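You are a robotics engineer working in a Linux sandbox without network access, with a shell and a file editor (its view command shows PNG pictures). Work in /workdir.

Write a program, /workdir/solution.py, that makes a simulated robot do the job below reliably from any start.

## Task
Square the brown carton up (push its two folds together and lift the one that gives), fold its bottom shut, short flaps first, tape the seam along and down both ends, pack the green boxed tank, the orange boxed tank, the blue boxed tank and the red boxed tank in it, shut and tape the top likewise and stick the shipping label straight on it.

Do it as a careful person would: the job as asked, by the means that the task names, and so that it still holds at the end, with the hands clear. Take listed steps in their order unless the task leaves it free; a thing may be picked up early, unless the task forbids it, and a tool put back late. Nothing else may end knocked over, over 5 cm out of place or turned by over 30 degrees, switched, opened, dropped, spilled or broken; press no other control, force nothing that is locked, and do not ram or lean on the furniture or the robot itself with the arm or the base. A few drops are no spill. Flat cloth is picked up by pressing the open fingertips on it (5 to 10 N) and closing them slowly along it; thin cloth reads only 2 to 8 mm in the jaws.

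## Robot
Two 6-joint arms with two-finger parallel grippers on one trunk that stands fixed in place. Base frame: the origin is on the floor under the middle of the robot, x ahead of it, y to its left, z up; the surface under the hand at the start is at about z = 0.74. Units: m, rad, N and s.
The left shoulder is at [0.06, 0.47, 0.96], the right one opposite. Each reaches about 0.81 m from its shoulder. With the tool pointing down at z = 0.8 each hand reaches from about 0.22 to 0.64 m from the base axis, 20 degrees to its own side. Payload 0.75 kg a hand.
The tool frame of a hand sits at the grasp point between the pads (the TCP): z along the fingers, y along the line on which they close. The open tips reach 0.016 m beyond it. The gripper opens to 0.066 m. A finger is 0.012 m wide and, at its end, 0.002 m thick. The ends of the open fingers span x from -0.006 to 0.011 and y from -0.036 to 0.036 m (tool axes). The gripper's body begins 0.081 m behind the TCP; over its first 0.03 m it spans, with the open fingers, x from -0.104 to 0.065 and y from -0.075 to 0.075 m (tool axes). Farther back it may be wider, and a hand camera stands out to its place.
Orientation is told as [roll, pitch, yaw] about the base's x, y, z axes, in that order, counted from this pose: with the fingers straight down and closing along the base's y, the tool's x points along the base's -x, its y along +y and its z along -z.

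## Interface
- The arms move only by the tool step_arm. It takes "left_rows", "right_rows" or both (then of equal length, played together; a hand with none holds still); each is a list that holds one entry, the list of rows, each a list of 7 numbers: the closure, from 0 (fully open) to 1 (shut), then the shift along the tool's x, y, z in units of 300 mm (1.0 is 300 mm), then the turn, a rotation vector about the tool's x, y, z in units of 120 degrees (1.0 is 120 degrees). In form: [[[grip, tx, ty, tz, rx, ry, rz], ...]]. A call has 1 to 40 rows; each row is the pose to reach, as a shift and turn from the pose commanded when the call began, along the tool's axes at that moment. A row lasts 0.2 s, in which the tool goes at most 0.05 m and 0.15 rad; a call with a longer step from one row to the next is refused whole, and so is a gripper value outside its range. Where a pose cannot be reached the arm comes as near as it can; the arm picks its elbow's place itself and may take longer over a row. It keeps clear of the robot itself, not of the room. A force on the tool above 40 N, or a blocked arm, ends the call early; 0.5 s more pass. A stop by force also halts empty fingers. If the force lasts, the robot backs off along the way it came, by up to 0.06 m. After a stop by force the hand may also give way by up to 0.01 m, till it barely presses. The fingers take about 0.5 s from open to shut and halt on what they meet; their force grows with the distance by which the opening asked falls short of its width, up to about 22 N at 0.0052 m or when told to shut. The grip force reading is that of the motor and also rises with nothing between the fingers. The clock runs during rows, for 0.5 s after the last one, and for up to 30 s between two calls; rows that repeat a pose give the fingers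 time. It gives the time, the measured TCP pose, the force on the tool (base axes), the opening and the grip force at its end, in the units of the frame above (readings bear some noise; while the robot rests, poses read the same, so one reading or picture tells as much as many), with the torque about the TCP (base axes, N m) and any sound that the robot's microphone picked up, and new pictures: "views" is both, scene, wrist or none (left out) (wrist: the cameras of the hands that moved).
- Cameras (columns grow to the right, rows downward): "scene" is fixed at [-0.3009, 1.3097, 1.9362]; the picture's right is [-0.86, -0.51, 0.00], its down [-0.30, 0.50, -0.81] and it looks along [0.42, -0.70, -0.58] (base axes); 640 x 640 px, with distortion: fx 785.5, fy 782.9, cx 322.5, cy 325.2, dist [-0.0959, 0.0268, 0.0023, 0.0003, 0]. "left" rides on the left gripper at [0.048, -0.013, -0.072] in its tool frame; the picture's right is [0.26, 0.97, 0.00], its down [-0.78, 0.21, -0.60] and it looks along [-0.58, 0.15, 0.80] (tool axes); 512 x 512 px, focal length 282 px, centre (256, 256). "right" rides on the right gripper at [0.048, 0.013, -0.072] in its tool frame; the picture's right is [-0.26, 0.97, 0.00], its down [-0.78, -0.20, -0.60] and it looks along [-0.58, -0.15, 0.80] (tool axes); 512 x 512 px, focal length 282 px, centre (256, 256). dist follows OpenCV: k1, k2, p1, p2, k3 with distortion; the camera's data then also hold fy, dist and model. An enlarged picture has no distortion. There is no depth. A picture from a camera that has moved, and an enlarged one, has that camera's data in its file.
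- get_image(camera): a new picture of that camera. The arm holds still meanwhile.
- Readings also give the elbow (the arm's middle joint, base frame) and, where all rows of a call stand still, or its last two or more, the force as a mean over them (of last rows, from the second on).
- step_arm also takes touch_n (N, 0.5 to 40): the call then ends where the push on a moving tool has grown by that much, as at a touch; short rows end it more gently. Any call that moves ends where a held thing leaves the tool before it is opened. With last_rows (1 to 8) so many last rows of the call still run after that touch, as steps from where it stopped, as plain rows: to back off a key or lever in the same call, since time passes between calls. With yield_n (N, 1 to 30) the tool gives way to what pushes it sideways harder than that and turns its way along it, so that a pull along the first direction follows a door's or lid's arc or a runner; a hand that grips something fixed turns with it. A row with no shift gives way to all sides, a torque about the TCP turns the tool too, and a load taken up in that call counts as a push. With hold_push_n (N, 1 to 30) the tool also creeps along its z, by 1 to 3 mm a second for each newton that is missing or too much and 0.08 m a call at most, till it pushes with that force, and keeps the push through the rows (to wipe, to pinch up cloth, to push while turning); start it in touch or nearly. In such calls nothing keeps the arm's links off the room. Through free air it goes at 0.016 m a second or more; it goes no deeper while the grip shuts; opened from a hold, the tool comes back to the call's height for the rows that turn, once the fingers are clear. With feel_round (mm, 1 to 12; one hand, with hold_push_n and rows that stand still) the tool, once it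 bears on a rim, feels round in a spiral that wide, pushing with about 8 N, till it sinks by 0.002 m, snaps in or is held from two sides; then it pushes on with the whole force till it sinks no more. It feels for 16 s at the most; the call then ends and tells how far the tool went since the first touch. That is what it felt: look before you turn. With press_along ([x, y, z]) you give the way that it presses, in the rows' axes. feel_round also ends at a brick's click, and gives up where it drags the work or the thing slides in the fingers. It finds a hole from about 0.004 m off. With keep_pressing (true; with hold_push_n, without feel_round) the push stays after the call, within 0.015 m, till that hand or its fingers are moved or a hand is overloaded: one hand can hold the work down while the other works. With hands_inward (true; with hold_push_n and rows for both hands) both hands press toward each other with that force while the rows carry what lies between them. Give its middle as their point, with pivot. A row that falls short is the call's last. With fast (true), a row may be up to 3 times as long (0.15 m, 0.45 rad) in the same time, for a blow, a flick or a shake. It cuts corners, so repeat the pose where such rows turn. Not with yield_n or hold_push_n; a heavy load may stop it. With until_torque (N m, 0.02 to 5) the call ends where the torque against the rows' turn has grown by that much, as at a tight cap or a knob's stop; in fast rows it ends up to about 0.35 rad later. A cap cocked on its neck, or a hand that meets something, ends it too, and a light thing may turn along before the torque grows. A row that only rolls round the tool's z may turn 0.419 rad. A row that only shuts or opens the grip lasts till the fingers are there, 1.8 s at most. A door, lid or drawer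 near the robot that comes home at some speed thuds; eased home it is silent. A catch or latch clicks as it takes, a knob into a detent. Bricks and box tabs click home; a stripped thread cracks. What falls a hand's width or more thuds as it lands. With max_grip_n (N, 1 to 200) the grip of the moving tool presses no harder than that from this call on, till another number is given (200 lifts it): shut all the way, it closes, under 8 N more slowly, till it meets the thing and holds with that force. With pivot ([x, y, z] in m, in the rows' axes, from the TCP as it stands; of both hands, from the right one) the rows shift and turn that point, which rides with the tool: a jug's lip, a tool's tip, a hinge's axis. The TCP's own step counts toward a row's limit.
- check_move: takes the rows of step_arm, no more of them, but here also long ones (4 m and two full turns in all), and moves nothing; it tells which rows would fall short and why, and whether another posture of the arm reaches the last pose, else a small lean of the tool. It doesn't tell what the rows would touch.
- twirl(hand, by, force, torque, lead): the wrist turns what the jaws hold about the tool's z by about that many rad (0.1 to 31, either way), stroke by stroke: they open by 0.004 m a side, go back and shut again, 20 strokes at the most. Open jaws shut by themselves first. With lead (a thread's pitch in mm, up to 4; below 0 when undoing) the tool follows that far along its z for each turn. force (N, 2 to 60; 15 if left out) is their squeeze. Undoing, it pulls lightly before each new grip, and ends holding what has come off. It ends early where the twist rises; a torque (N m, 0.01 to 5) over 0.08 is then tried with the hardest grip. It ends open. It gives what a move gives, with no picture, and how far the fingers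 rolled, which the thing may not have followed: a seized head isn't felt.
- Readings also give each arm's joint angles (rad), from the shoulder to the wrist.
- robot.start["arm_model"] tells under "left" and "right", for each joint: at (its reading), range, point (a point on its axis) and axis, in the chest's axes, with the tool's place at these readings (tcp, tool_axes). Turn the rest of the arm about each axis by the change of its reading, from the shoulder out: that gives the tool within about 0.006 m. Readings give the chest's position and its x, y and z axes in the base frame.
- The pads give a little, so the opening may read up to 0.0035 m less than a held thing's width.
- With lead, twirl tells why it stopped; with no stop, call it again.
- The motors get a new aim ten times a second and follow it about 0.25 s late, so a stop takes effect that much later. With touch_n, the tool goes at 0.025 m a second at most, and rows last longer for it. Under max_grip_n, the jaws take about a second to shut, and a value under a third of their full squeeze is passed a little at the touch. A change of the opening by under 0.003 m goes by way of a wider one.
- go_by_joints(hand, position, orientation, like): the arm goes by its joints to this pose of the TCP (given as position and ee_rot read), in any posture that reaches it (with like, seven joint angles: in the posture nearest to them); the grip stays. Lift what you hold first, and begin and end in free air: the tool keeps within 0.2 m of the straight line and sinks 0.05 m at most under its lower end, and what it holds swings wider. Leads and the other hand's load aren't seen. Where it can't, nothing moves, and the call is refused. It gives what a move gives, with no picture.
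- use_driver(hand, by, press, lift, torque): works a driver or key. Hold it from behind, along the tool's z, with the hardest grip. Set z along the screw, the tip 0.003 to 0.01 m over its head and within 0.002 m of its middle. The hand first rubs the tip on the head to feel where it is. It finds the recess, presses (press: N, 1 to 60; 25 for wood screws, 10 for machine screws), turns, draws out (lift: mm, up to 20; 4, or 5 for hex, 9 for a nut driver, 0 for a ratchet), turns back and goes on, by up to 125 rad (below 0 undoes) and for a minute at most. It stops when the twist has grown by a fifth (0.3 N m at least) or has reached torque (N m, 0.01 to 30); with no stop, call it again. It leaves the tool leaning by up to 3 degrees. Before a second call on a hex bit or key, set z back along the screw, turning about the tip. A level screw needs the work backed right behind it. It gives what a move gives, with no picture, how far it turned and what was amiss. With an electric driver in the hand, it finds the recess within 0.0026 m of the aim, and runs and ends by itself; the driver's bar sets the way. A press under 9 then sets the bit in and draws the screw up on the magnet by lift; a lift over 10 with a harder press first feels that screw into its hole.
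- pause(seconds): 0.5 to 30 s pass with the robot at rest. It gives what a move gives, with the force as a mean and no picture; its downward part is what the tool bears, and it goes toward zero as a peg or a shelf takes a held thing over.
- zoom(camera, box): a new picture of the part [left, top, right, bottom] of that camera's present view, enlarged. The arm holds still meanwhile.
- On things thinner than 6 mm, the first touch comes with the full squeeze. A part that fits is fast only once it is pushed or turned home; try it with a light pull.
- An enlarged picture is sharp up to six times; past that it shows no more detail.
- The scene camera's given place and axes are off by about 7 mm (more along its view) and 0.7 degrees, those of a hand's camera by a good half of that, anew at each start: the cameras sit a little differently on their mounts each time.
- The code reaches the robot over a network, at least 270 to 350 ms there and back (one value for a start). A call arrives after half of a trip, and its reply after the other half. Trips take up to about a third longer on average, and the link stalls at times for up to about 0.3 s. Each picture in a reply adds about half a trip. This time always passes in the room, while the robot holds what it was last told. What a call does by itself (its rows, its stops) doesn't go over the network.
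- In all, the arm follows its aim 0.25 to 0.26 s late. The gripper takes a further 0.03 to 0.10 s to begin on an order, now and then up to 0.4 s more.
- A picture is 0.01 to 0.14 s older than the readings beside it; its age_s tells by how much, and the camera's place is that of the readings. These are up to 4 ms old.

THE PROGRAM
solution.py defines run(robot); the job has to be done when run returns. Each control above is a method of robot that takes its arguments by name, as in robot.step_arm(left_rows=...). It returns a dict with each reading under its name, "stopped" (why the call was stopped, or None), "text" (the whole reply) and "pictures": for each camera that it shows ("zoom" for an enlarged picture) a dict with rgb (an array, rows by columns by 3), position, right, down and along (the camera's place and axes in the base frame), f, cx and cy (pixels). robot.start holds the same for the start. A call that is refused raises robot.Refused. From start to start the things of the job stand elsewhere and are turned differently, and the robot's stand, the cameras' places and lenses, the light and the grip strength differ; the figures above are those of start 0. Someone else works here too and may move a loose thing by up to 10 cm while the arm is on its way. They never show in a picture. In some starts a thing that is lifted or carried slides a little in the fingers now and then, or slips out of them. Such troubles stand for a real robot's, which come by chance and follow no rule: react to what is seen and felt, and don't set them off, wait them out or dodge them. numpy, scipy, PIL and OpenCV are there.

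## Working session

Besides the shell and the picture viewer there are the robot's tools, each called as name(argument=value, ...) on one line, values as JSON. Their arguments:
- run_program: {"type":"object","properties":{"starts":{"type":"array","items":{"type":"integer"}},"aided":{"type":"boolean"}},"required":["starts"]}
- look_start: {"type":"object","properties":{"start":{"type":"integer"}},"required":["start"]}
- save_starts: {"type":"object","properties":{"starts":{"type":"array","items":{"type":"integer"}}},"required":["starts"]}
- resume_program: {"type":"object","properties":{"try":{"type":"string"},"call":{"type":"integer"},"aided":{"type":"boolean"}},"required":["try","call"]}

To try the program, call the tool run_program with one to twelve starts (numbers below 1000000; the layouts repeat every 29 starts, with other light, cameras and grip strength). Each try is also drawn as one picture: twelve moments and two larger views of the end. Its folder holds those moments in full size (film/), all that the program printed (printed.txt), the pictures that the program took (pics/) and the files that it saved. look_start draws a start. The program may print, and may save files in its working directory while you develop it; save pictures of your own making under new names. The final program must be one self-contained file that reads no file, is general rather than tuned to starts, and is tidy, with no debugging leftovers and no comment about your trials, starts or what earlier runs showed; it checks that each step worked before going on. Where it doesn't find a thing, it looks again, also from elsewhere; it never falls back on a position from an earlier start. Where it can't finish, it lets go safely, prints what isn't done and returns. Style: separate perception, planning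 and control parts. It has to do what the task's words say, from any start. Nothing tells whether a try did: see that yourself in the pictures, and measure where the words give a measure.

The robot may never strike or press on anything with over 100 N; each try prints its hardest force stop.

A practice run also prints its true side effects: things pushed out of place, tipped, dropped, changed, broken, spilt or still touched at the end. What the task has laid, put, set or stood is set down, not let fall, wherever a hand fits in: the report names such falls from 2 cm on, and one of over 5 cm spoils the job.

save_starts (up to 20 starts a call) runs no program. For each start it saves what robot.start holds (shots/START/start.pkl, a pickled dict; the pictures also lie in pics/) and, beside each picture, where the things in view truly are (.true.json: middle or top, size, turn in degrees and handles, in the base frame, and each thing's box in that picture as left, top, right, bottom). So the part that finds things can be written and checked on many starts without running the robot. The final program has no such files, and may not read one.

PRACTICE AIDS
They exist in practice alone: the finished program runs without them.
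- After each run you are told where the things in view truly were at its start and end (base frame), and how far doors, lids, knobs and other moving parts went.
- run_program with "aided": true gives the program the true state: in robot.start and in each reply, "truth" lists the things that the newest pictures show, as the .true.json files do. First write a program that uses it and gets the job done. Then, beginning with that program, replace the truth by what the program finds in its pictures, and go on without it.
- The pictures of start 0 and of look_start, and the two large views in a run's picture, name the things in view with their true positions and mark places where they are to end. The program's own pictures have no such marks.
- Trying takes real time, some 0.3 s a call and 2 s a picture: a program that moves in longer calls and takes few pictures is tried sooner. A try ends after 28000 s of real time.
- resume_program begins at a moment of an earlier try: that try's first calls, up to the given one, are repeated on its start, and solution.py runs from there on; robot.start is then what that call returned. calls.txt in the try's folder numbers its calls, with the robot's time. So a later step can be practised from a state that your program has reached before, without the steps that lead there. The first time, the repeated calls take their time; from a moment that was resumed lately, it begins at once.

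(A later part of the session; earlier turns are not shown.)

View /tmp/m.png

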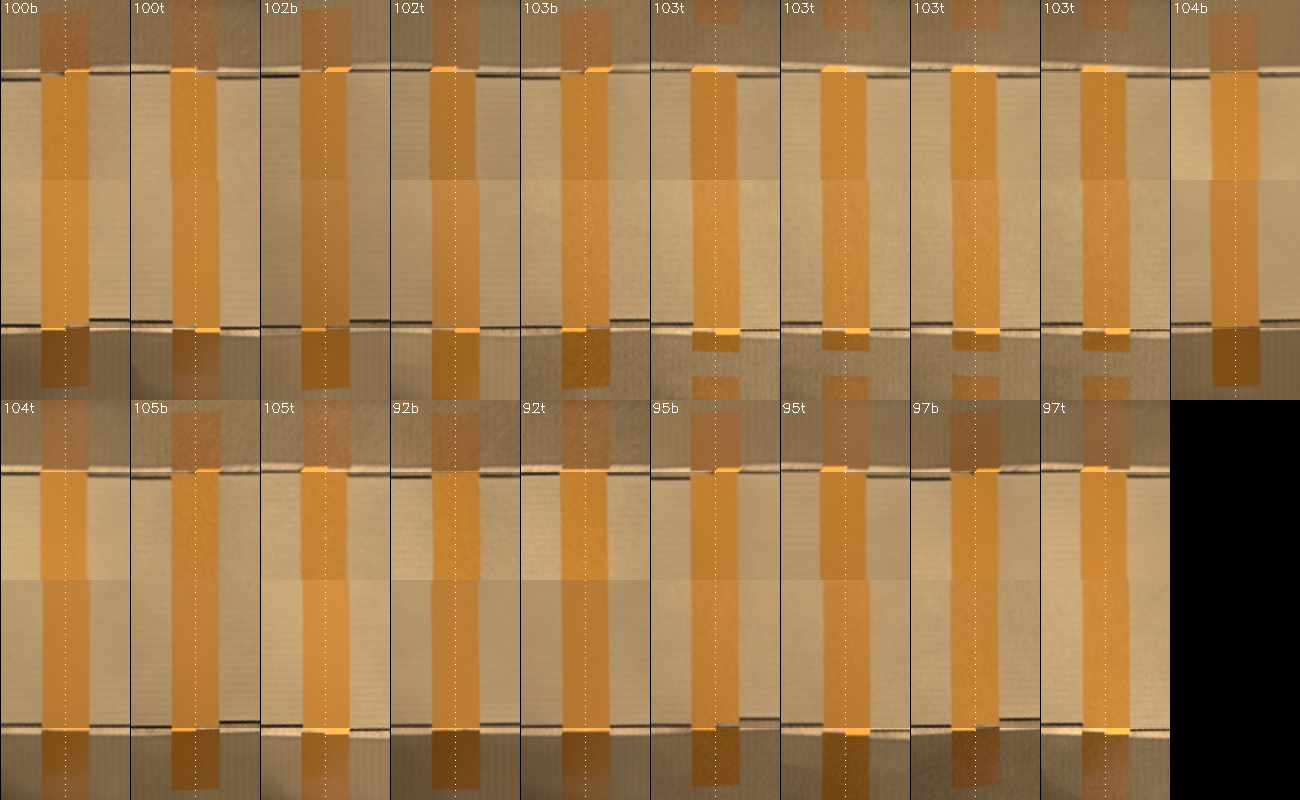

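```bash
cd /workdir; ls runs | grep 069; ls runs/069_start101 runs/069_start101/film; sed -n 165,180p runs/069_start101/calls.txt | cut -c1-300; cat runs/069_start101/printed.txt | tail -30 | cut -c1-300
```

```text
069_start100
069_start101
069_start102
069_start103
069_start104
069_start105
069_start92
069_start95
069_start97
runs/069_start101:
calls.txt
cams.pkl
felt.txt
film
film.png
log.txt
marks.pkl
meta.pkl
pics
printed.txt
rec.pkl
seen.pkl
solution.py

runs/069_start101/film:
00_0s.png
01_22s.png
02_48s.png
03_77s.png
04_104s.png
05_134s.png
06_159s.png
07_204s.png
08_263s.png
09_335s.png
10_420s.png
11_517s.png
165 376.3 s step_arm
166 377.5 s step_arm
167 377.8 s get_image
168 380.5 s step_arm
169 383.0 s step_arm
170 383.4 s get_image
171 385.1 s step_arm
172 388.7 s step_arm
173 391.0 s step_arm
174 393.2 s step_arm
175 394.7 s step_arm
176 396.6 s step_arm
177 397.6 s go_by_joints
178 400.5 s step_arm
179 400.8 s get_image
180 401.3 s get_image
Setback: a hand has lost what it held.
Setback: the gun isn't to be seen.
Setback: the gun isn't to be seen.
Setback: the gun isn't to be seen.
```

```bash
cd /workdir; ./v.py calls 069:103 '441-560' crwfg | cut -c1-170; sed -n 270,320p src/6_control.py
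```

```text
# 103
441 353 C411,-52,792 az136 th87.6 t0 R-8,-20,153 w65.8 F1,1,-3 G-17,31,238 w65.8  
443 69 C411,-52,792 az136 th87.6 t0 R-243,-25,214 w65.8 F3,0,2 G-358,-84,90 w65.8 T-145,-350,-158 d-36  
446 362 C411,-52,792 az136 th87.6 t0 R-241,-25,214 w54.8 F2,1,1 G-356,-86,90 w54.8 T-144,-351,-157 d-36  
447 69 C411,-52,792 az136 th87.6 t0 R-150,-214,111 w54.8 F-5,2,-1 G-297,-209,41 w54.8  
449 367 C411,-52,792 az136 th87.6 t0 R-146,-215,16 w54.8 F1,1,1 G-38,-271,47 w54.8  
451 374 C411,-52,792 az136 th87.6 t0 R-148,-215,-39 w54.8 F-3,1,3 G-39,-270,-9 w54.8  
452 375 C411,-52,792 az136 th87.6 t0 R-145,-213,-38 w54.8 F-3,1,2 G-36,-267,-8 w54.8  
453 376 C411,-52,792 az136 th87.6 t0 R-144,-214,-37 w21.7 F-3,0,3 G-37,-269,-6 w21.7  
454 382 C411,-52,792 az136 th87.6 t0 R-80,-221,207 w21.7 F5,-4,-6 G-93,-232,-30 w21.7 T-88,-213,-22 d-1  
455 69 C411,-52,792 az136 th87.6 t0 R-81,-221,207 w21.7 F5,-5,-5 G-93,-230,-30 w21.7 T-88,-212,-22 d-1  
457 401 C411,-52,792 az136 th87.6 t0 R13,-261,282 w21.7 F-6,4,-5 G0,-170,69 w21.7 T16,-168,79 d-0  
458 404 C411,-52,792 az136 th87.6 t0 R13,-262,282 w21.7 F-5,3,-5 G1,-171,69 w21.7 T15,-167,80 d-1  
460 428 C412,-52,792 az136 th87.6 t0 R14,-261,282 w21.7 F-5,2,-5 G1,-170,69 w21.7 T16,-169,79 d-0  
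461 429 C412,-52,792 az136 th87.6 t0 R14,-328,78 w21.7 F-6,8,-2 G-18,-166,-58 w21.7 T-3,-165,-49 d-1  
462 430 C412,-52,792 az136 th87.6 t0 R15,-328,78 w21.7 F-4,4,-2 G-17,-167,-58 w21.7 T-1,-166,-49 d-1  
463 431 C409,-48,792 az135 th87.6 t0 R15,-328,78 w21.7 F-4,4,-2 G-17,-167,-58 w21.7 T1,-171,-49 d-1  
464 432 C409,-48,792 az135 th87.6 t0 R10,-295,75 w22.9 F7,-12,-7 G-23,-131,-55 w22.9 T-10,-142,-64 d5  rip
474 432 C409,-49,792 az135 th87.6 t0 R22,-293,125 w23.5 F0,0,-8 G-18,-129,-2 w23.5 T-5,-142,-14 d6  
475 433 C409,-49,792 az135 th87.6 t0 R14,-127,244 w21.7 F6,-2,-4 G-17,-111,10 w21.7 T1,-112,14 d1  
476 434 C409,-49,792 az135 th87.6 t0 R13,-108,242 w21.7 F5,-1,4 G-20,-111,7 w21.7 T-3,-111,12 d0  snap, rip
478 434 C409,-49,792 az135 th87.6 t0 R14,-87,242 w21.7 F4,0,2 G-18,-91,7 w21.7 T-2,-90,12 d-0  rip
479 434 C409,-49,792 az135 th87.6 t0 R14,-83,242 w21.7 F4,-2,6 G-15,-87,7 w21.7 T-1,-83,12 d-1  rip
480 434 C409,-49,792 az135 th87.6 t0 R15,-55,243 w21.7 F3,-1,7 G-13,-59,7 w21.7 T0,-59,11 d-0  rip
481 434 C409,-49,792 az135 th87.6 t0 R11,-23,242 w21.7 F-3,-1,1 G-19,-26,7 w21.7 T-5,-24,12 d-0  rip
482 435 C410,-52,792 az136 th87.6 t0 R11,-22,242 w21.7 F-4,-1,1 G-18,-26,7 w21.7 T-3,-22,12 d-0  
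483 438 C410,-52,792 az136 th87.6 t0 R11,-22,243 w21.7 F-3,-2,1 G-18,-26,8 w21.7 T-3,-22,12 d-0  
484 439 C410,-53,792 az136 th87.6 t0 R11,-21,242 w21.7 F-2,-1,1 G-18,-25,7 w21.7 T-2,-21,12 d-0  
487 441 C410,-54,792 az136 th87.6 t0 R16,12,242 w21.7 F-3,-3,4 G-8,3,6 w21.7 T0,11,11 d-1  rip
488 441 C410,-54,792 az136 th87.6 t0 R16,48,243 w21.7 F-4,-4,5 G-9,37,7 w21.7 T3,45,12 d-1  rip
489 441 C410,-54,792 az136 th87.6 t0 R15,49,242 w21.7 F-2,-2,5 G-7,37,6 w21.7 T2,44,12 d-0  rip, rip
490 441 C411,-54,792 az136 th87.6 t0 R12,93,242 w21.7 F-4,-3,2 G-14,70,8 w21.7 T-6,74,12 d0  rip
491 441 C411,-54,792 az136 th87.6 t0 R14,138,238 w21.7 F-4,-4,2 G-11,94,8 w21.7 T-2,98,11 d0  rip
492 441 C411,-54,792 az136 th87.6 t0 R14,208,216 w22.3 F-5,-6,2 G-9,119,3 w22.3 T-1,119,11 d3  rip
493 443 C411,-54,792 az136 th87.6 t0 R6,300,132 w21.7 F1,1,-3 G-14,141,-12 w21.7 T-2,149,-15 d-1  
494 444 C412,-54,792 az136 th87.6 t0 R13,285,133 w23.5 F-2,0,-2 G-13,125,-9 w23.5 T-10,144,-28 d-7  rip
498 444 C412,-54,792 az136 th87.6 t0 R21,276,93 w23.2 F11,13,-8 G-13,124,-59 w23.2 T-9,144,-78 d-7  
499 445 C412,-54,792 az136 th87.6 t0 R13,161,182 w23.2 F6,4,-1 G-11,162,-54 w23.2 T-8,191,-49 d-7  
500 446 C412,-54,792 az136 th87.6 t0 R13,302,168 w22.3 F-7,-8,-6 G-13,240,-58 w22.3 T3,258,-60 d-4  snap
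501 447 C412,-54,792 az136 th87.6 t0 R13,302,168 w22.3 F-8,-8,-4 G-13,241,-57 w22.3 T3,258,-60 d-4  
502 387 C412,-54,792 az136 th87.6 t0 R13,302,169 w22.3 F-6,-6,-4 G-12,241,-56 w22.3 T4,258,-60 d-4  
503 388 C412,-54,792 az136 th87.6 t0 R-72,-219,207 w21.7 F5,-5,-5 G-84,-229,-30 w21.7 T-61,-193,-24 d-0  
504 389 C412,-54,792 az136 th87.6 t0 R-141,-209,-34 w21.7 F5,-1,-3 G-49,-368,-74 w21.7 T-61,-364,-77 d-2  
505 391 C412,-54,792 az136 th87.6 t0 R-142,-208,-34 w21.7 F5,-1,-3 G-33,-260,-2 w21.7 T38,-253,-71 d-18  
506 392 C412,-54,792 az136 th87.6 t0 R-144,-209,-35 w44.7 F3,0,-2 G-36,-262,-3 w44.7 T38,-253,-71 d-19  
507 393 C412,-54,792 az136 th87.6 t0 R-144,-210,18 w44.7 F-1,1,-3 G-36,-263,50 w44.7 T38,-253,-71 d-19  
508 395 C412,-54,792 az136 th87.6 t0 R-145,-210,19 w65.8 F0,-1,-3 G-37,-264,50 w65.8 T38,-253,-71 d-19  
509 97 C412,-54,792 az136 th87.6 t0 R-144,-210,20 w65.8 F0,0,-4 G-36,-264,52 w65.8 T38,-253,-71 d-19  
511 98 C412,-54,792 az136 th87.6 t0 R-64,-220,119 w65.8 F-6,5,0 G-210,-203,52 w65.8 T-257,-222,-58 d9  
514 69 C412,-54,792 az136 th87.6 t0 R-243,-25,212 w65.8 F3,-1,2 G-358,-86,88 w65.8 T-138,-345,-157 d-36  
517 362 C412,-54,792 az136 th87.6 t0 R-241,-24,212 w54.8 F3,-1,1 G-355,-86,88 w54.8 T-138,-345,-158 d-35  
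518 69 C412,-54,792 az136 th87.6 t0 R-151,-211,108 w54.8 F-5,2,0 G-297,-207,39 w54.8  
520 367 C412,-54,792 az136 th87.6 t0 R-140,-206,15 w54.8 F0,0,1 G-31,-258,46 w54.8  
522 374 C412,-54,792 az136 th87.6 t0 R-140,-206,-38 w54.8 F-3,0,3 G-30,-258,-7 w54.8  
525 375 C412,-54,792 az136 th87.6 t0 R-139,-206,-38 w54.8 F3,-1,-4 G-30,-259,-7 w54.8  
526 376 C412,-54,792 az136 th87.6 t0 R-139,-207,-37 w21.7 F3,-2,0 G-30,-258,-6 w21.7  
527 382 C412,-54,792 az136 th87.6 t0 R-74,-212,210 w21.7 F5,-5,-5 G-84,-222,-27 w21.7 T-82,-206,-21 d-0  
528 69 C412,-54,792 az136 th87.6 t0 R-74,-212,210 w21.7 F4,-5,-5 G-84,-222,-27 w21.7 T-84,-204,-21 d-1  
530 401 C412,-54,792 az136 th87.6 t0 R11,-261,281 w21.7 F-6,5,-6 G-2,-169,68 w21.7 T8,-169,75 d-0  
531 404 C412,-54,792 az136 th87.6 t0 R12,-261,281 w21.7 F-5,4,-6 G-1,-169,69 w21.7 T10,-168,76 d-1  
533 428 C412,-54,792 az136 th87.6 t0 R13,-261,281 w21.7 F-5,3,-6 G0,-170,69 w21.7 T10,-168,77 d-1  
534 429 C412,-54,792 az136 th87.6 t0 R14,-329,81 w21.7 F-5,6,-2 G-15,-167,-55 w21.7 T-4,-167,-48 d-0  
535 430 C412,-54,792 az136 th87.6 t0 R14,-330,82 w21.7 F-5,6,-2 G-14,-168,-54 w21.7 T-4,-168,-46 d-1  
536 431 C414,-58,792 az136 th87.6 t0 R15,-330,82 w21.7 F-5,5,-1 G-14,-168,-54 w21.7 T-2,-163,-47 d-1  
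537 432 C414,-58,792 az136 th87.6 t0 R10,-298,78 w24.1 F5,-13,-7 G-19,-133,-52 w24.1 T-12,-141,-71 d8  rip, snap, rip
549 432 C414,-58,792 az136 th87.6 t0 R23,-298,128 w23.8 F2,-1,-7 G-13,-134,-1 w23.8 T-6,-142,-19 d8  
550 433 C414,-58,792 az136 th87.6 t0 R16,-124,247 w21.7 F7,-2,-3 G-13,-107,13 w21.7 T0,-100,14 d-0  
551 434 C414,-58,792 az136 th87.6 t0 R13,-106,246 w21.7 F5,-1,5 G-15,-109,10 w21.7 T-3,-102,12 d-0  snap, rip
552 434 C414,-58,792 az136 th87.6 t0 R14,-85,245 w21.7 F0,-1,8 G-12,-91,10 w21.7 T1,-82,12 d-1  rip
553 434 C414,-58,792 az136 th87.6 t0 R13,-51,247 w21.7 F-6,-2,-1 G-15,-54,11 w21.7 T-2,-47,12 d0  rip
555 434 C414,-58,792 az136 th87.6 t0 R14,-21,245 w21.7 F1,-1,2 G-13,-25,10 w21.7 T-3,-16,12 d-0  rip
556 434 C414,-58,792 az136 th87.6 t0 R16,-21,244 w21.7 F-4,-3,8 G-9,-28,8 w21.7 T-1,-20,11 d-0  rip
557 435 C414,-60,792 az137 th87.6 t0 R16,-21,245 w21.7 F-3,-3,7 G-9,-27,9 w21.7 T-1,-17,11 d-0  
558 438 C414,-60,792 az137 th87.6 t0 R16,-21,245 w21.7 F-3,-2,8 G-9,-27,9 w21.7 T-1,-17,11 d-0  
559 439 C414,-60,792 az137 th87.6 t0 R16,-21,244 w21.7 F-2,-3,7 G-8,-27,8 w21.7 T1,-16,11 d-1  
560 441 C414,-60,792 az137 th87.6 t0 R15,-20,244 w21.7 F4,2,0 G-9,-24,9 w21.7 T0,-14,12 d-0  
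            arm.command, arm.unsure = commands[-1], True
        stopped = self.take(self.robot.step_arm(**arguments, hold_push_n=force, hands_inward=True))["stopped"]
        if stopped:
            for arm in self.arms.values():
                arm.cut_short(stopped)
            raise Trouble(stopped)

    def stroke(self, hand, tools, directions, force, run_out=()):
        """Lead the working point over a surface, pressing along the z axis of `directions`, and on over its edge.

        A stretch at whose end it pressed too little or had strayed is gone over again.
        A tool that levers the jaws open presses as hard as it can, and strays if it levers them far.
        """
        arm, offset, width = self[hand], np.zeros(3), self[hand].width

        def go(path):
            self.move({hand: [shifted(tool, directions @ offset) for tool in path]}, speed=0.04, push={hand: force * directions[:, 2]})

        for stretch in zip(tools[:1] + tools, tools):
            for attempt in range(5):
                go(stretch if attempt else stretch[1:])
                felt, give = arm.pressing(directions)
                miss = (apply(stretch[1], arm.point) - apply(arm.tool, arm.point)) @ directions
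                felt, levered = max(felt, force + (miss[2] - FRICTION_LAG) / give), (arm.width - width) / JAW_GIVE
                deeper = min((force - felt) * (give + PAD_GIVE), 0.008 * (1 - levered) if levered > 0.6 else np.inf)
                offset = np.clip(offset + 0.6 * np.r_[miss[:2], deeper], -STRAY, STRAY)
                bears, strayed = felt > 0.4 * force + 1.6 or levered > 0.6, np.abs(miss[:2]).max() > 0.008 or levered > 1.8
                if bears and (attempt > 1 or not strayed):
                    break
        if run_out:
            go(run_out)

    def settle(self, *hands, within=0.0015, tries=3):
        """In free air, bring the hands onto their goals by the readings."""
        for _ in range(tries):
            off = [hand for hand in hands if apart(self[hand].tool, self[hand].goal)[0] > within]
            if not off:
                return
            for arm in map(self.arms.get, off):
                short = arm.aim - arm.q
                arm.trim = arm.trim + 0.55 * short
                arm.side = np.where(np.abs(short) > 0.003, np.sign(short), arm.side)
            self.move({hand: self[hand].goal for hand in off})


def sample_paths(paths, speed, spin):
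    """One pose a row for each hand, at an even pace along paths with equally many corners."""
    times = [0.0]
    for k in range(1, len(next(iter(paths.values())))):
        gaps = np.array([apart(path[k - 1], path[k]) for path in paths.values()])
        times.append(times[-1] + (gaps / [speed, spin]).max() + 1e-6)
```

View /workdir/runs/069_start101/film.png

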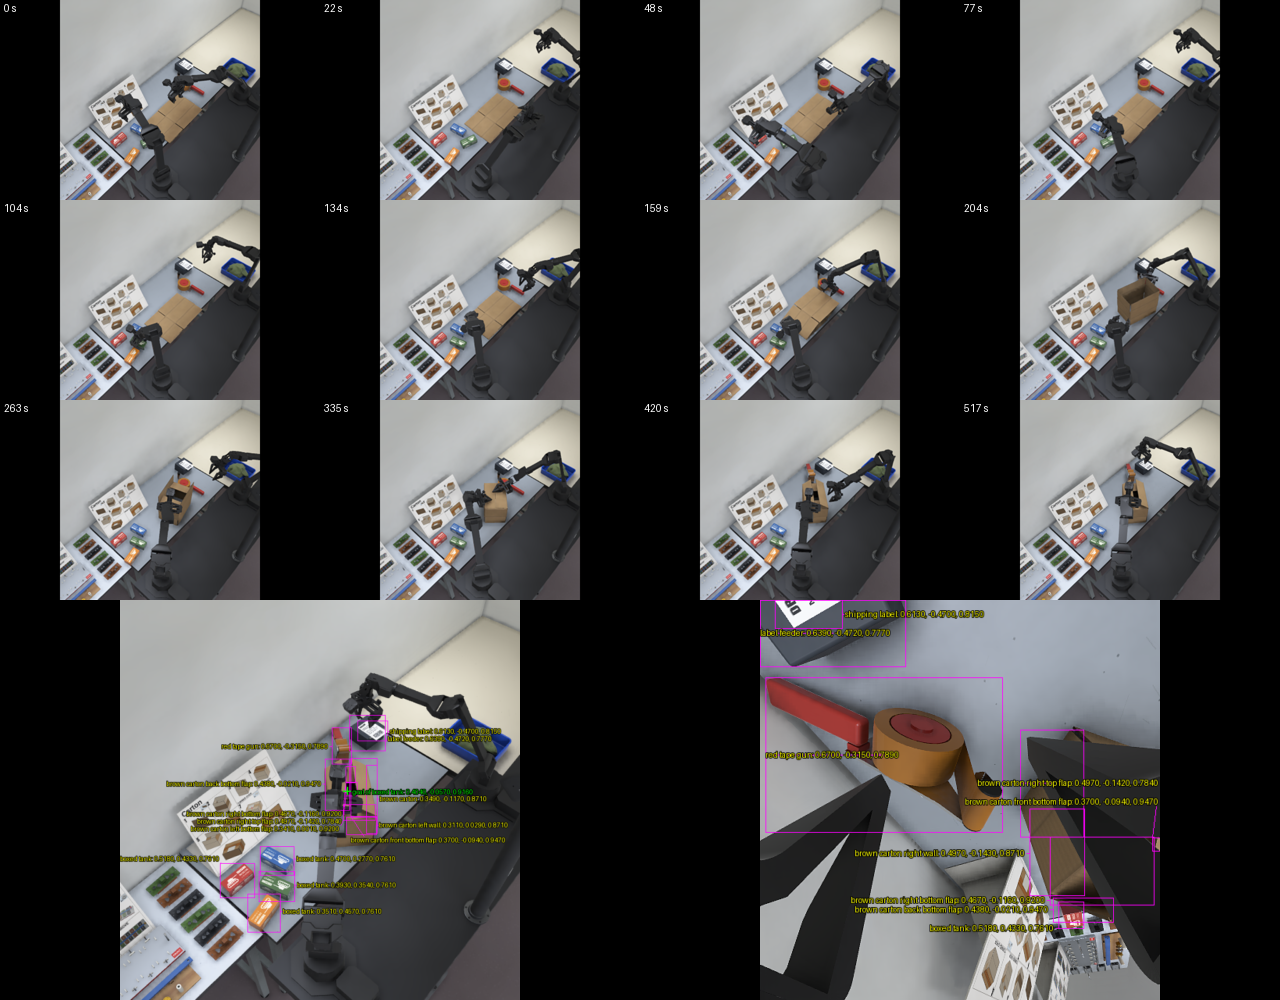

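```bash
cd /workdir; ./v.py calls 069:103 '195-240' crwfg | cut -c1-170; cat /tmp/g2.py; python3 /tmp/g2.py 069; sed -n 215,268p src/5_plans.py
```

```text
# 103
195 382 C402,-59,871 az139 th87.6 t0 R-86,-220,132 w21.7 F4,-6,-4 G-97,-229,-105 w21.7 T-88,-217,-100 d-0  
196 69 C402,-59,871 az139 th87.6 t0 R-86,-219,132 w21.7 F5,-5,-4 G-98,-228,-105 w21.7 T-86,-214,-99 d-0  
198 401 C402,-59,871 az139 th87.6 t0 R14,-260,283 w21.7 F-7,5,-7 G1,-168,70 w21.7 T17,-169,77 d-0  
199 404 C402,-59,871 az139 th87.6 t0 R14,-261,283 w21.7 F-6,4,-9 G1,-169,70 w21.7 T19,-168,77 d-1  
201 428 R14,-261,282 w21.7 F-6,5,-6 G1,-169,69 w21.7  
202 429 R15,-329,78 w21.7 F-5,7,-4 G-16,-168,-58 w21.7  
203 430 R15,-329,77 w21.7 F-7,8,-4 G-17,-167,-59 w21.7  
204 431 R15,-329,77 w21.7 F-6,7,-3 G-18,-167,-59 w21.7  
207 432 R20,-293,105 w22.9 F1,-5,-8 G-15,-129,-26 w22.9  rip
208 432 R20,-293,121 w22.9 F1,-4,-8 G-15,-130,-10 w22.9  rip
209 432 R20,-293,130 w22.9 F1,-4,-7 G-15,-130,0 w22.9  
210 433 R18,-127,245 w21.7 F8,-4,0 G-14,-111,11 w21.7  
211 434 R14,-108,245 w21.7 F6,-2,5 G-17,-111,10 w21.7  rip
212 434 R15,-88,245 w21.7 F4,-2,6 G-15,-94,9 w21.7  rip
213 434 R15,-55,245 w21.7 F4,-2,6 G-14,-60,10 w21.7  rip
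214 434 R15,-22,245 w21.7 F1,-2,7 G-13,-28,10 w21.7  rip
215 435 R15,-20,244 w21.7 F1,-3,7 G-13,-25,9 w21.7  
216 438 R15,-20,245 w21.7 F1,-1,6 G-13,-26,9 w21.7  
217 439 R15,-20,245 w21.7 F0,-2,6 G-13,-26,9 w21.7  
219 441 R18,13,245 w21.7 F-3,-2,1 G-7,5,9 w21.7  rip
220 441 R18,47,245 w21.7 F-3,-2,4 G-5,35,10 w21.7  rip
221 441 R14,91,245 w21.7 F-4,-3,4 G-10,67,10 w21.7  rip
222 441 R15,137,241 w21.7 F-4,-4,3 G-10,91,11 w21.7  rip
223 441 R15,210,223 w21.7 F-6,-5,0 G-10,122,10 w21.7  rip
224 443 R16,302,132 w21.7 F-7,-9,-4 G-10,144,-13 w21.7  
225 444 R17,284,126 w24.1 F8,14,-6 G-14,124,-12 w24.1  rip
236 444 R26,291,86 w24.1 F-2,0,-3 G-11,130,-51 w24.1  
237 445 R16,158,185 w24.1 F7,4,0 G-7,158,-52 w24.1  
238 446 R14,302,170 w22.6 F-7,-7,-7 G-11,240,-55 w22.6  snap
239 447 R14,302,169 w22.6 F-8,-7,-6 G-11,240,-56 w22.6  
240 387 R15,302,170 w22.6 F-6,-5,-5 G-11,240,-55 w22.6  
import sys; runs=sys.argv[1:]
exec(open('/tmp/h.py').read())
for run in runs:
  for d in sorted(glob.glob(f'runs/{run}*')):
    n=d.split('start')[1]
    R=[r for r in load(d,'rec') if 'right_width' in r and r['who'].startswith(('run_tape','roll','lead','go','seen_grip')) and r.get('grip') is not None]
    passes=[];last=None
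    for r in R:
        if r['who'].startswith('seen_grip'):
            if not (last or '').startswith('seen_grip'): passes.append({})
        last=r['who']
        t=true_roller(r)
        if t and passes: passes[-1].setdefault(r['who'],[]).append((t[1][1],t[0][0]*1000,r['right_grasp_force']))
    for p in passes:
        V=[v for k,v in p.items() if len(v)>=3]
        print(run,n,f'{V[0][0][2]:.0f}N' if V else '',' | '.join(f'{v[0][0]:.1f}>{v[-1][0]:.1f} x{v[0][1]:.0f}>{v[-1][1]:.0f} n{len(v)}'.ljust(24) for v in V))
069 100 33N 0.3>1.0 x-4>3 n5         | 0.1>-2.0 x-3>-3 n5       | -1.8>-1.4 x-1>0 n8       | -1.2>-0.9 x-6>3 n5      
069 100 33N -0.2>0.1 x-1>3 n5        | -0.5>-1.6 x0>4 n5        | -1.4>-1.4 x3>6 n6        | -1.8>-1.8 x-5>0 n4      
069 101  
069 102  
069 102 25N 1.7>0.6 x-4>-2 n5        | 1.0>-0.4 x-5>-3 n6       | -0.4>-0.3 x-5>-4 n6      | 0.2>-1.6 x-8>-6 n5      
069 103  
069 103 20N 4.7>4.6 x-10>-5 n11      | 5.6>4.9 x-3>-5 n6        | 4.8>1.8 x0>-1 n8         | -0.2>-0.2 x-10>-9 n5    
069 103 20N 3.4>3.7 x-12>-6 n13      | 4.9>2.7 x-3>-1 n6        | 2.8>1.1 x-0>2 n8         | 0.3>-0.7 x-5>-4 n5      
069 103 20N 6.3>5.5 x-9>-5 n13       | 7.3>6.0 x1>4 n4          | 6.0>3.7 x6>5 n7          | 3.9>2.0 x4>2 n4         
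069 103 19N 3.9>4.0 x-14>-8 n13      | 6.4>5.0 x0>0 n5          | 4.4>2.1 x3>3 n8          | 0.4>0.4 x-5>-5 n4       
069 104 33N 0.4>0.4 x-3>3 n5         | 0.1>-0.0 x-2>7 n4        | 0.2>-0.7 x6>-2 n7        | 0.6>0.2 x3>8 n4         
069 104  
069 105 33N 1.7>2.1 x-4>2 n5         | 1.9>1.9 x-2>3 n4         | 0.7>-0.5 x1>0 n8         | -0.2>0.1 x-6>2 n4       
069 105 34N 3.7>3.5 x-1>3 n5         | 2.7>1.1 x-5>-3 n6        | 1.1>0.9 x-3>2 n7         | 0.6>0.6 x-7>3 n4        
069 92 25N 5.6>5.2 x-6>-2 n5        | 5.9>4.5 x-1>2 n5         | 4.1>3.1 x4>7 n6          | 2.5>2.5 x1>4 n4         
069 92 25N 3.6>3.3 x-7>-1 n5        | 4.4>3.9 x2>5 n4          | 3.3>1.1 x4>0 n8          | 1.1>0.1 x-5>-1 n4       
069 95 28N 4.4>4.5 x-6>-1 n5        | 4.5>3.6 x-5>-3 n5        | 3.7>1.8 x2>-2 n7         | 1.9>1.6 x-4>3 n4        
069 95 27N 4.1>4.0 x-6>-0 n5        | 5.0>5.4 x2>7 n4          | 4.5>3.0 x5>5 n7          | 3.5>1.1 x-1>-1 n4       
069 97 26N 4.6>4.4 x-4>0 n5         | 5.1>3.6 x-1>2 n5         | 3.6>3.2 x3>5 n6          | 2.9>2.2 x-0>2 n4        
069 97 26N 1.1>0.7 x-2>0 n5         | 1.3>0.7 x-1>0 n5         | 0.6>-0.8 x1>1 n9         | -0.7>-3.6 x-5>-7 n5     


def holding_down(top, x, y, z, dip=60, azimuth=-90):
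    """The left fingertips on the shut carton."""
    return within_reach("left", top @ tip_at((x, y, z), pointing(azimuth, dip), 1))


def gun_grip(dip):
    return tip_at(GUN_NECK, pointing(0, dip, 180))


def gun_rotation(azimuth, handle):
    """The upright gun, set to run along an azimuth with its handle so far above that direction."""
    ahead = heading(azimuth * DEG)
    return axes(np.cross(EZ, ahead), x=-(cos(handle) * ahead + sin(handle) * EZ))


def gun_on(top, y, z, handle):
    """The gun with its roller in the plane of the seam."""
    rotation = gun_rotation(90, handle)
    return top @ pose((0, y, z) - rotation @ ROLLER, rotation)


def gun_raising(lying, swivel, aside):
    """Poses of the gun as it is swivelled, tipped and rolled upright, its nose on the table, so that it doesn't sag in the jaws."""
    hull = np.vstack([drum(ROLLER, ROLLER_RADIUS, (-0.029, 0.027)), drum(ROLL, ROLL_RADIUS, (-0.026, 0.025)),
                      box((-0.041, -0.034, -0.029), (0, 0.021, -0.027))])
    swivelled = shifted(lying @ about(ROLLER, swivel * DEG * EZ), aside * EY)
    tipped, upright = swivelled @ about(GUN_NECK, 14 * DEG * EY), pose(rotation=gun_rotation(180, 80))
    poses = [swivelled]
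    for share in np.linspace(0, 1, 11):
        rotation = blend(tipped, upright, share)[:3, :3]
        frame = pose(apply(swivelled, GUN_NECK) - rotation @ GUN_NECK + share * np.array([0.6 - lying[0, 3], 0.06, 0]) / 2, rotation)
        frame[2, 3] += TABLE + 0.001 - apply(frame, hull)[:, 2].min() + 0.2 * max(0, share - 0.65)
        poses.append(frame)
    return poses


def plan_gun_grasp(lying, blocks, dips=(59, 56, 52)):
    """The grip's dip and the hand's way down to the handle and up with the gun, such that the wrist can follow."""
    def plan(dip, cant, skew, swivel, aside):
        grip, guns, hand = gun_grip(dip), gun_raising(lying, skew + swivel, aside), hand_spheres("right", 0.022)
        tool = lying @ about(GUN_NECK * (1, 1, 0), np.array([cant, 0, skew]) * DEG) @ grip
        way = [shifted(tool, 0.055 * EZ), tool] + [gun @ grip for gun in guns]
        spheres = np.vstack([GUN_SPHERES, np.c_[apply(grip, hand[:, :3]), hand[:, 3]]])
        gaps = gaps_to(np.array([apply(gun, spheres[:, :3]) for gun in guns]), spheres[:, 3], blocks).min(axis=0)
        return (min(comfort("right", way), 0.1) - 4 * np.maximum(0.012 - gaps, 0).sum()
                - np.abs([dip - 59, cant, skew, swivel, aside - 0.012]) @ (0.008, 0.004, 0.003, 0.0005, 0.3)), dip, way
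    return best_of(plan, dips, (0, -4, 4), (0, -6, -12, -18), (0, -12), (0.012, 0, -0.012, -0.024))


def tank_grip(lean=30, cant=0):
    """The tool in a tank's frame: leaning along it, so that the hand fits between the long flaps. Canted, it reaches further."""
    return tip_at((0.037, 0, TANK[2] / 2 - 0.016 - 0.015 * sin(abs(cant))), turn(cant * DEG * EX) @ pointing(0, 90 - lean))
```

```bash
cd /workdir; grep -H "lost what" runs/0[5-6]*/log.txt | cut -c1-200; ls -d runs/0[5-6]* | wc -l; cat /tmp/h.py | head -60
```

```text
runs/060_start18/log.txt:SETBACK 59 a hand has lost what it held clear_work_area:532 take_tank:502
runs/063_start46/log.txt:SETBACK 306 a hand has lost what it held pack_tank:603 take_tank:532
runs/063_start62/log.txt:SETBACK 43 a hand has lost what it held clear_work_area:568 take_tank:532
runs/064_start87/log.txt:SETBACK 375 a hand has lost what it held pack_tank:609 take_tank:538
runs/068_start89/log.txt:SETBACK 285 a hand has lost what it held pack_tank:625 take_tank:538
runs/068_start94/log.txt:SETBACK 304 a hand has lost what it held pack_tank:625 take_tank:538
runs/068_start99/log.txt:SETBACK 302 a hand has lost what it held pack_tank:625 take_tank:538
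runs/069_start101/log.txt:SETBACK 172 a hand has lost what it held tape_seam:456 run_tape:429 lead:423
runs/069_start104/log.txt:SETBACK 159 a hand has lost what it held tape_seam:455 take_gun:382
106
import sys; sys.argv=['v']; exec(open('/workdir/v.py').read().split("if __name__")[0])
```

```bash
cd /workdir; grep -n "WALL\|wall" src/*.py | head -20; grep -n "GUN_\|ROLLER\b.*=\|ROLL\b.*=" src/2_things.py src/5_plans.py | head -20; grep -n "def work_spot" -A12 src/7_job.py; sed -n 1,60p v.py
```

```text
src/2_things.py:9:LONG_HINGE, SHORT_HINGE = 0.0505, 0.047               # from the middle of the walls
src/2_things.py:41:    form: the skew of the short walls, then the angles of the upper and of the lower flaps, each in the
src/2_things.py:48:        wall = pose(middle, axes(EZ, y=along))
src/2_things.py:49:        parts.append(apply(wall, box((0, -length / 2, -hinge), (BOARD, length / 2, hinge))))
src/2_things.py:52:            parts.append(apply(wall @ pose(end * hinge * EZ, turn(-end * angle * EY)), flap))
src/2_things.py:61:    """The carton on a long wall, opened by the angle form[0]: x along its tube, y to the lower fold, z up."""
src/4_travel.py:112:    """What the arms keep out of: the table that begins at `edge`, the robot's stand, the wall and the leaning leaflet."""
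src/5_plans.py:80:    """Length of the line between the two folds of the carton opened so far, and its angle with a long wall."""
src/5_plans.py:148:def on_wall(frame, hold, out=0.0, rise=0.0):
src/5_plans.py:149:    """Both fingertips on a wall of the standing carton; hold: the wall's azimuth, the hand's dip and its lean to the side."""
src/5_plans.py:157:    """The two hands' holds on opposite walls with which the carton is best slid between two places."""
src/5_plans.py:159:        tools = [on_wall(blend(start, end, share), hold, out) for share, out in ((0, 0.02), (0, 0), (0.5, 0), (1, 0), (1, 0.02))]
src/5_plans.py:192:    """A hand reaching in flat over the long wall on its own side."""
src/7_job.py:252:    caught = {hand: rise for hand, rise in rises.items() if rise > 0.02}       # on a wall's edge, if the carton has slid down
src/7_job.py:268:    force = 8 if bench.flaps[4:].any() else 6       # walls with open flaps at both ends are weaker
src/7_job.py:272:        rig.move({hand: on_wall(frame, hold, **where) for hand, hold in holds.items()}, speed=speed, spin=0.4,
src/7_job.py:276:    bench.travel({hand: on_wall(start, hold, 0.02) for hand, hold in holds.items()})
src/2_things.py:15:GUN_HEIGHT = 0.029                                    # of its middle, as it lies
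src/2_things.py:16:ROLL, ROLL_RADIUS = np.array([0.031, 0.009, 0]), 0.0535
src/2_things.py:17:ROLLER, ROLLER_RADIUS = np.array([0.141, -0.05, 0]), 0.012
src/2_things.py:18:GUN_NECK = np.array([-0.04, -0.0185, -0.013])         # where the fingertips hold the handle
src/2_things.py:21:GUN_SPHERES = np.array([[0.031, 0.009, 0, 0.06], [0.137, -0.043, 0, 0.032], [0.095, -0.025, 0, 0.035],
src/2_things.py:27:    "gun": (GUN_SPHERES, 0.33, np.array([0.02, -0.01, 0]), ROLLER), **dict.fromkeys(TANK_PAINTS, (TANK_SPHERES, 0.05, 0 * EZ, 0 * EZ))}
src/2_things.py:84:    return [(paint, corners - GUN_NECK) for paint, corners in gun_parts(form)[:2] + [("tape", band)]]
src/5_plans.py:223:    return tip_at(GUN_NECK, pointing(0, dip, 180))
src/5_plans.py:243:    tipped, upright = swivelled @ about(GUN_NECK, 14 * DEG * EY), pose(rotation=gun_rotation(180, 80))
src/5_plans.py:247:        frame = pose(apply(swivelled, GUN_NECK) - rotation @ GUN_NECK + share * np.array([0.6 - lying[0, 3], 0.06, 0]) / 2, rotation)
src/5_plans.py:257:        tool = lying @ about(GUN_NECK * (1, 1, 0), np.array([cant, 0, skew]) * DEG) @ grip
src/5_plans.py:259:        spheres = np.vstack([GUN_SPHERES, np.c_[apply(grip, hand[:, :3]), hand[:, 3]]])
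25:    def work_spot(self):
26-        return work_spot(self.edge, self.places["gun"])
27-
28-    def note(self, name, frame, extents=None):
29-        self.places[name] = frame
30-        self.obstacles[name] = [block(*extent, frame) for extent in extents or EXTENTS[name]]
31-
32-    def note_carton(self, frame, parts):
33-        corners = np.vstack([part for _, part in parts])
34-        self.note("carton", frame, [(corners.min(axis=0), corners.max(axis=0))])
35-
36-    def note_standing_carton(self, frame, form=None):
37-        form = np.r_[0, self.flaps * DEG] if form is None else form
#!/usr/bin/env python3
"""v.py log RUN | calls RUN [regex] [cols] | seen RUN [regex] | fits RUN regex [size] | pics RUN regex [size] | shots RUN [regex] [size]; regex also 'a-b' for call numbers"""
import sys,os; sys.path.insert(0,'/workdir/exp')
from recs import *
os.chdir('/workdir')
def load(d,name):
    out=[]
    if os.path.exists(f'{d}/{name}.pkl'):
        f=open(f'{d}/{name}.pkl','rb')
        while f.peek(1): out.append(pickle.load(f))
    return out
def mm(v): return ','.join(str(int(round(x*1000))) for x in np.ravel(v))
def dg(v): return ','.join(str(int(round(x/DEG))) for x in np.ravel(v))
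def pic(m):
    a=FakeArm(m['h']); a.reading,a.width=m['reading'],m['width']; vars(a).update(m['cal']); p=Picture(dict(m,rgb=cv2.imdecode(m['png'],1)),a,m['beside']); p.meta=m; return p
def named(T,n): return next((t for t in T or [] if t['name']==n),None)
def carton(T):
    c=named(T,'brown carton'); W=[t for t in T or [] if t['name'].endswith('wall')]
    if not c or not W: return None
    th=180-W[0]['now'] if 'back' in W[0]['name'] else W[0]['now']; ax=np.array(W[0].get('axis',EZ),float); L,R,B=[named(T,f'brown carton {w} wall') for w in('left','right','back')]
    mid=(np.array(L['centre'])+R['centre'])/2 if L and R else (np.array(B['centre'])+c['centre'])/2 if B else np.array(c['centre'])
    az=np.arctan2(*np.subtract(L['centre'],R['centre'])[1::-1])/DEG if L and R else c['yaw']
    return mid,170+wrap(az-170,180),th,np.arccos(min(1,abs(unit(ax)[2])))/DEG
def flaps(T,e): return ','.join(f"{t['now']:.0f}" if (t:=named(T,f'brown carton {w} {e} flap')) else '_' for w in('left','right','front','back'))
def tool(r,h): return forward(h,joints_from_reading(h,r[h+'_joint angles'])+r['zero'][h])
def true_roller(r):
    T=r['truth']; t=named(T,'red tape gun'); c=carton(T); G=tool(r,'right')@inverse(r['grip']); W=[named(T,'brown carton'+w) for w in('',' back wall')]
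    if not(t and c and all(W)): return None
    mid=(np.array(W[0]['centre'])+W[1]['centre'])/2; az=yaw_of(r['carton'])/DEG+90; az+=wrap(W[0]['yaw']-az,180); N=spot((*mid[:2],az),mid[2]+OUTSIDE[2])
    a,b=G[:3,:3]@unit([.0935,.018,0]),unit(np.subtract(t['centre'],t['handles'][0])); w=np.cross(a,b)
    return apply(inverse(N),t['centre']+turn(w)@G[:3,:3]@ROLLER),w@G[:3,:3]/DEG
def pick(rx,x):
    if re.fullmatch(r'[\d,-]+',rx): return any(int(p.split('-')[0])<=x['n']<=int(p.split('-')[-1]) for p in rx.split(','))
    return re.match(rx,x['who'])
if __name__=='__main__':
  cmd,run,*A=sys.argv[1:]; rx=A[0] if A else ''; ims=[]
  for d in sorted(glob.glob(f"runs/{run.replace(':','_start')}"+'*'*(':' not in run))):
    tag=d.split('start')[-1]; label=lambda im,t:cv2.putText(np.ascontiguousarray(im),f'{tag}:{t}',(4,im.shape[0]//18),0,im.shape[0]/520,(255,255,0),2)
    if cmd=='log': print(tag,*[l.strip().replace('STEP ','S').replace(' call ','@') for l in open(d+'/log.txt')],sep=' | ')
    if cmd=='calls':
        cols=A[1] if len(A)>1 else 'ct'; R=load(d,'rec')
        for r,nx in zip(R,R[1:]): r['truth']=nx.get('truth') if nx['call']=='zoom' else r.get('truth')
        R=[r for r in R if 'left_width' in r and pick(rx,r)]; print('#',tag)
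        for r,nx in zip(R,R[1:]+[{}]):
            if nx.get('who')==r['who'] and 'a' not in cols and not r['stopped'] and not r.get('heard'): continue
            T=r.get('truth'); c=carton(T); o=[r['n'],r['who'].split(':')[-1]]; C=r['carton'] if r['carton'] is not None else np.eye(4)
            if 'c' in cols and c: o+=[f'C{mm(c[0])} az{c[1]:.0f} th{c[2]:.1f} t{c[3]:.0f}']
            if 'k' in cols and c: N=inverse(spot((*c[0][:2],c[1]),c[0][2])); o+=[f"K{mm(p)}/{wrap(t['yaw']-c[1]-90,180):.0f}" for t in T if t['name']=='boxed tank' and np.linalg.norm((p:=apply(N,t['centre']))[:2])<.15]
            if 'b' in cols: o+=[flaps(T,'bottom')]
            if 'u' in cols: o+=[flaps(T,'top')]
            for h in HANDS:
                if 't' in cols or h[0] in cols: o+=[h[0].upper()+mm(apply(inverse(C)@tool(r,h),TIP))]+[f"w{r[h+'_width']*1000:.1f}"]*('w' in cols)+['F'+mm(np.array(r[h+'_ft_force'])@C[:3,:3]/1000)]*('f' in cols)
            if 'g' in cols and r.get('grip') is not None: o+=['G'+mm(apply(inverse(C)@tool(r,'right')@inverse(r['grip']),ROLLER)-OUTSIDE*EZ),f"w{r['right_width']*1000:.1f}"]+(['T'+mm(t[0]),f'd{t[1][2]:.0f}'] if (t:=true_roller(r)) else [])
            print(*o,(r['stopped'] or '')[:50],r.get('heard') or '')
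    if cmd in('seen','fits'):
        M={m['n']:m for m in load(d,'meta')}
        for s in load(d,'seen'):
            s['n']=s['ns'][-1] if s['ns'] else 0
            if not(pick(rx,s) or re.match(rx,s['name'])) or not s['ns']: continue
            T=[t for n in s['ns'] for t in M[n]['truth'] or []]; F=s['frame']; c=carton(T); t=None
```

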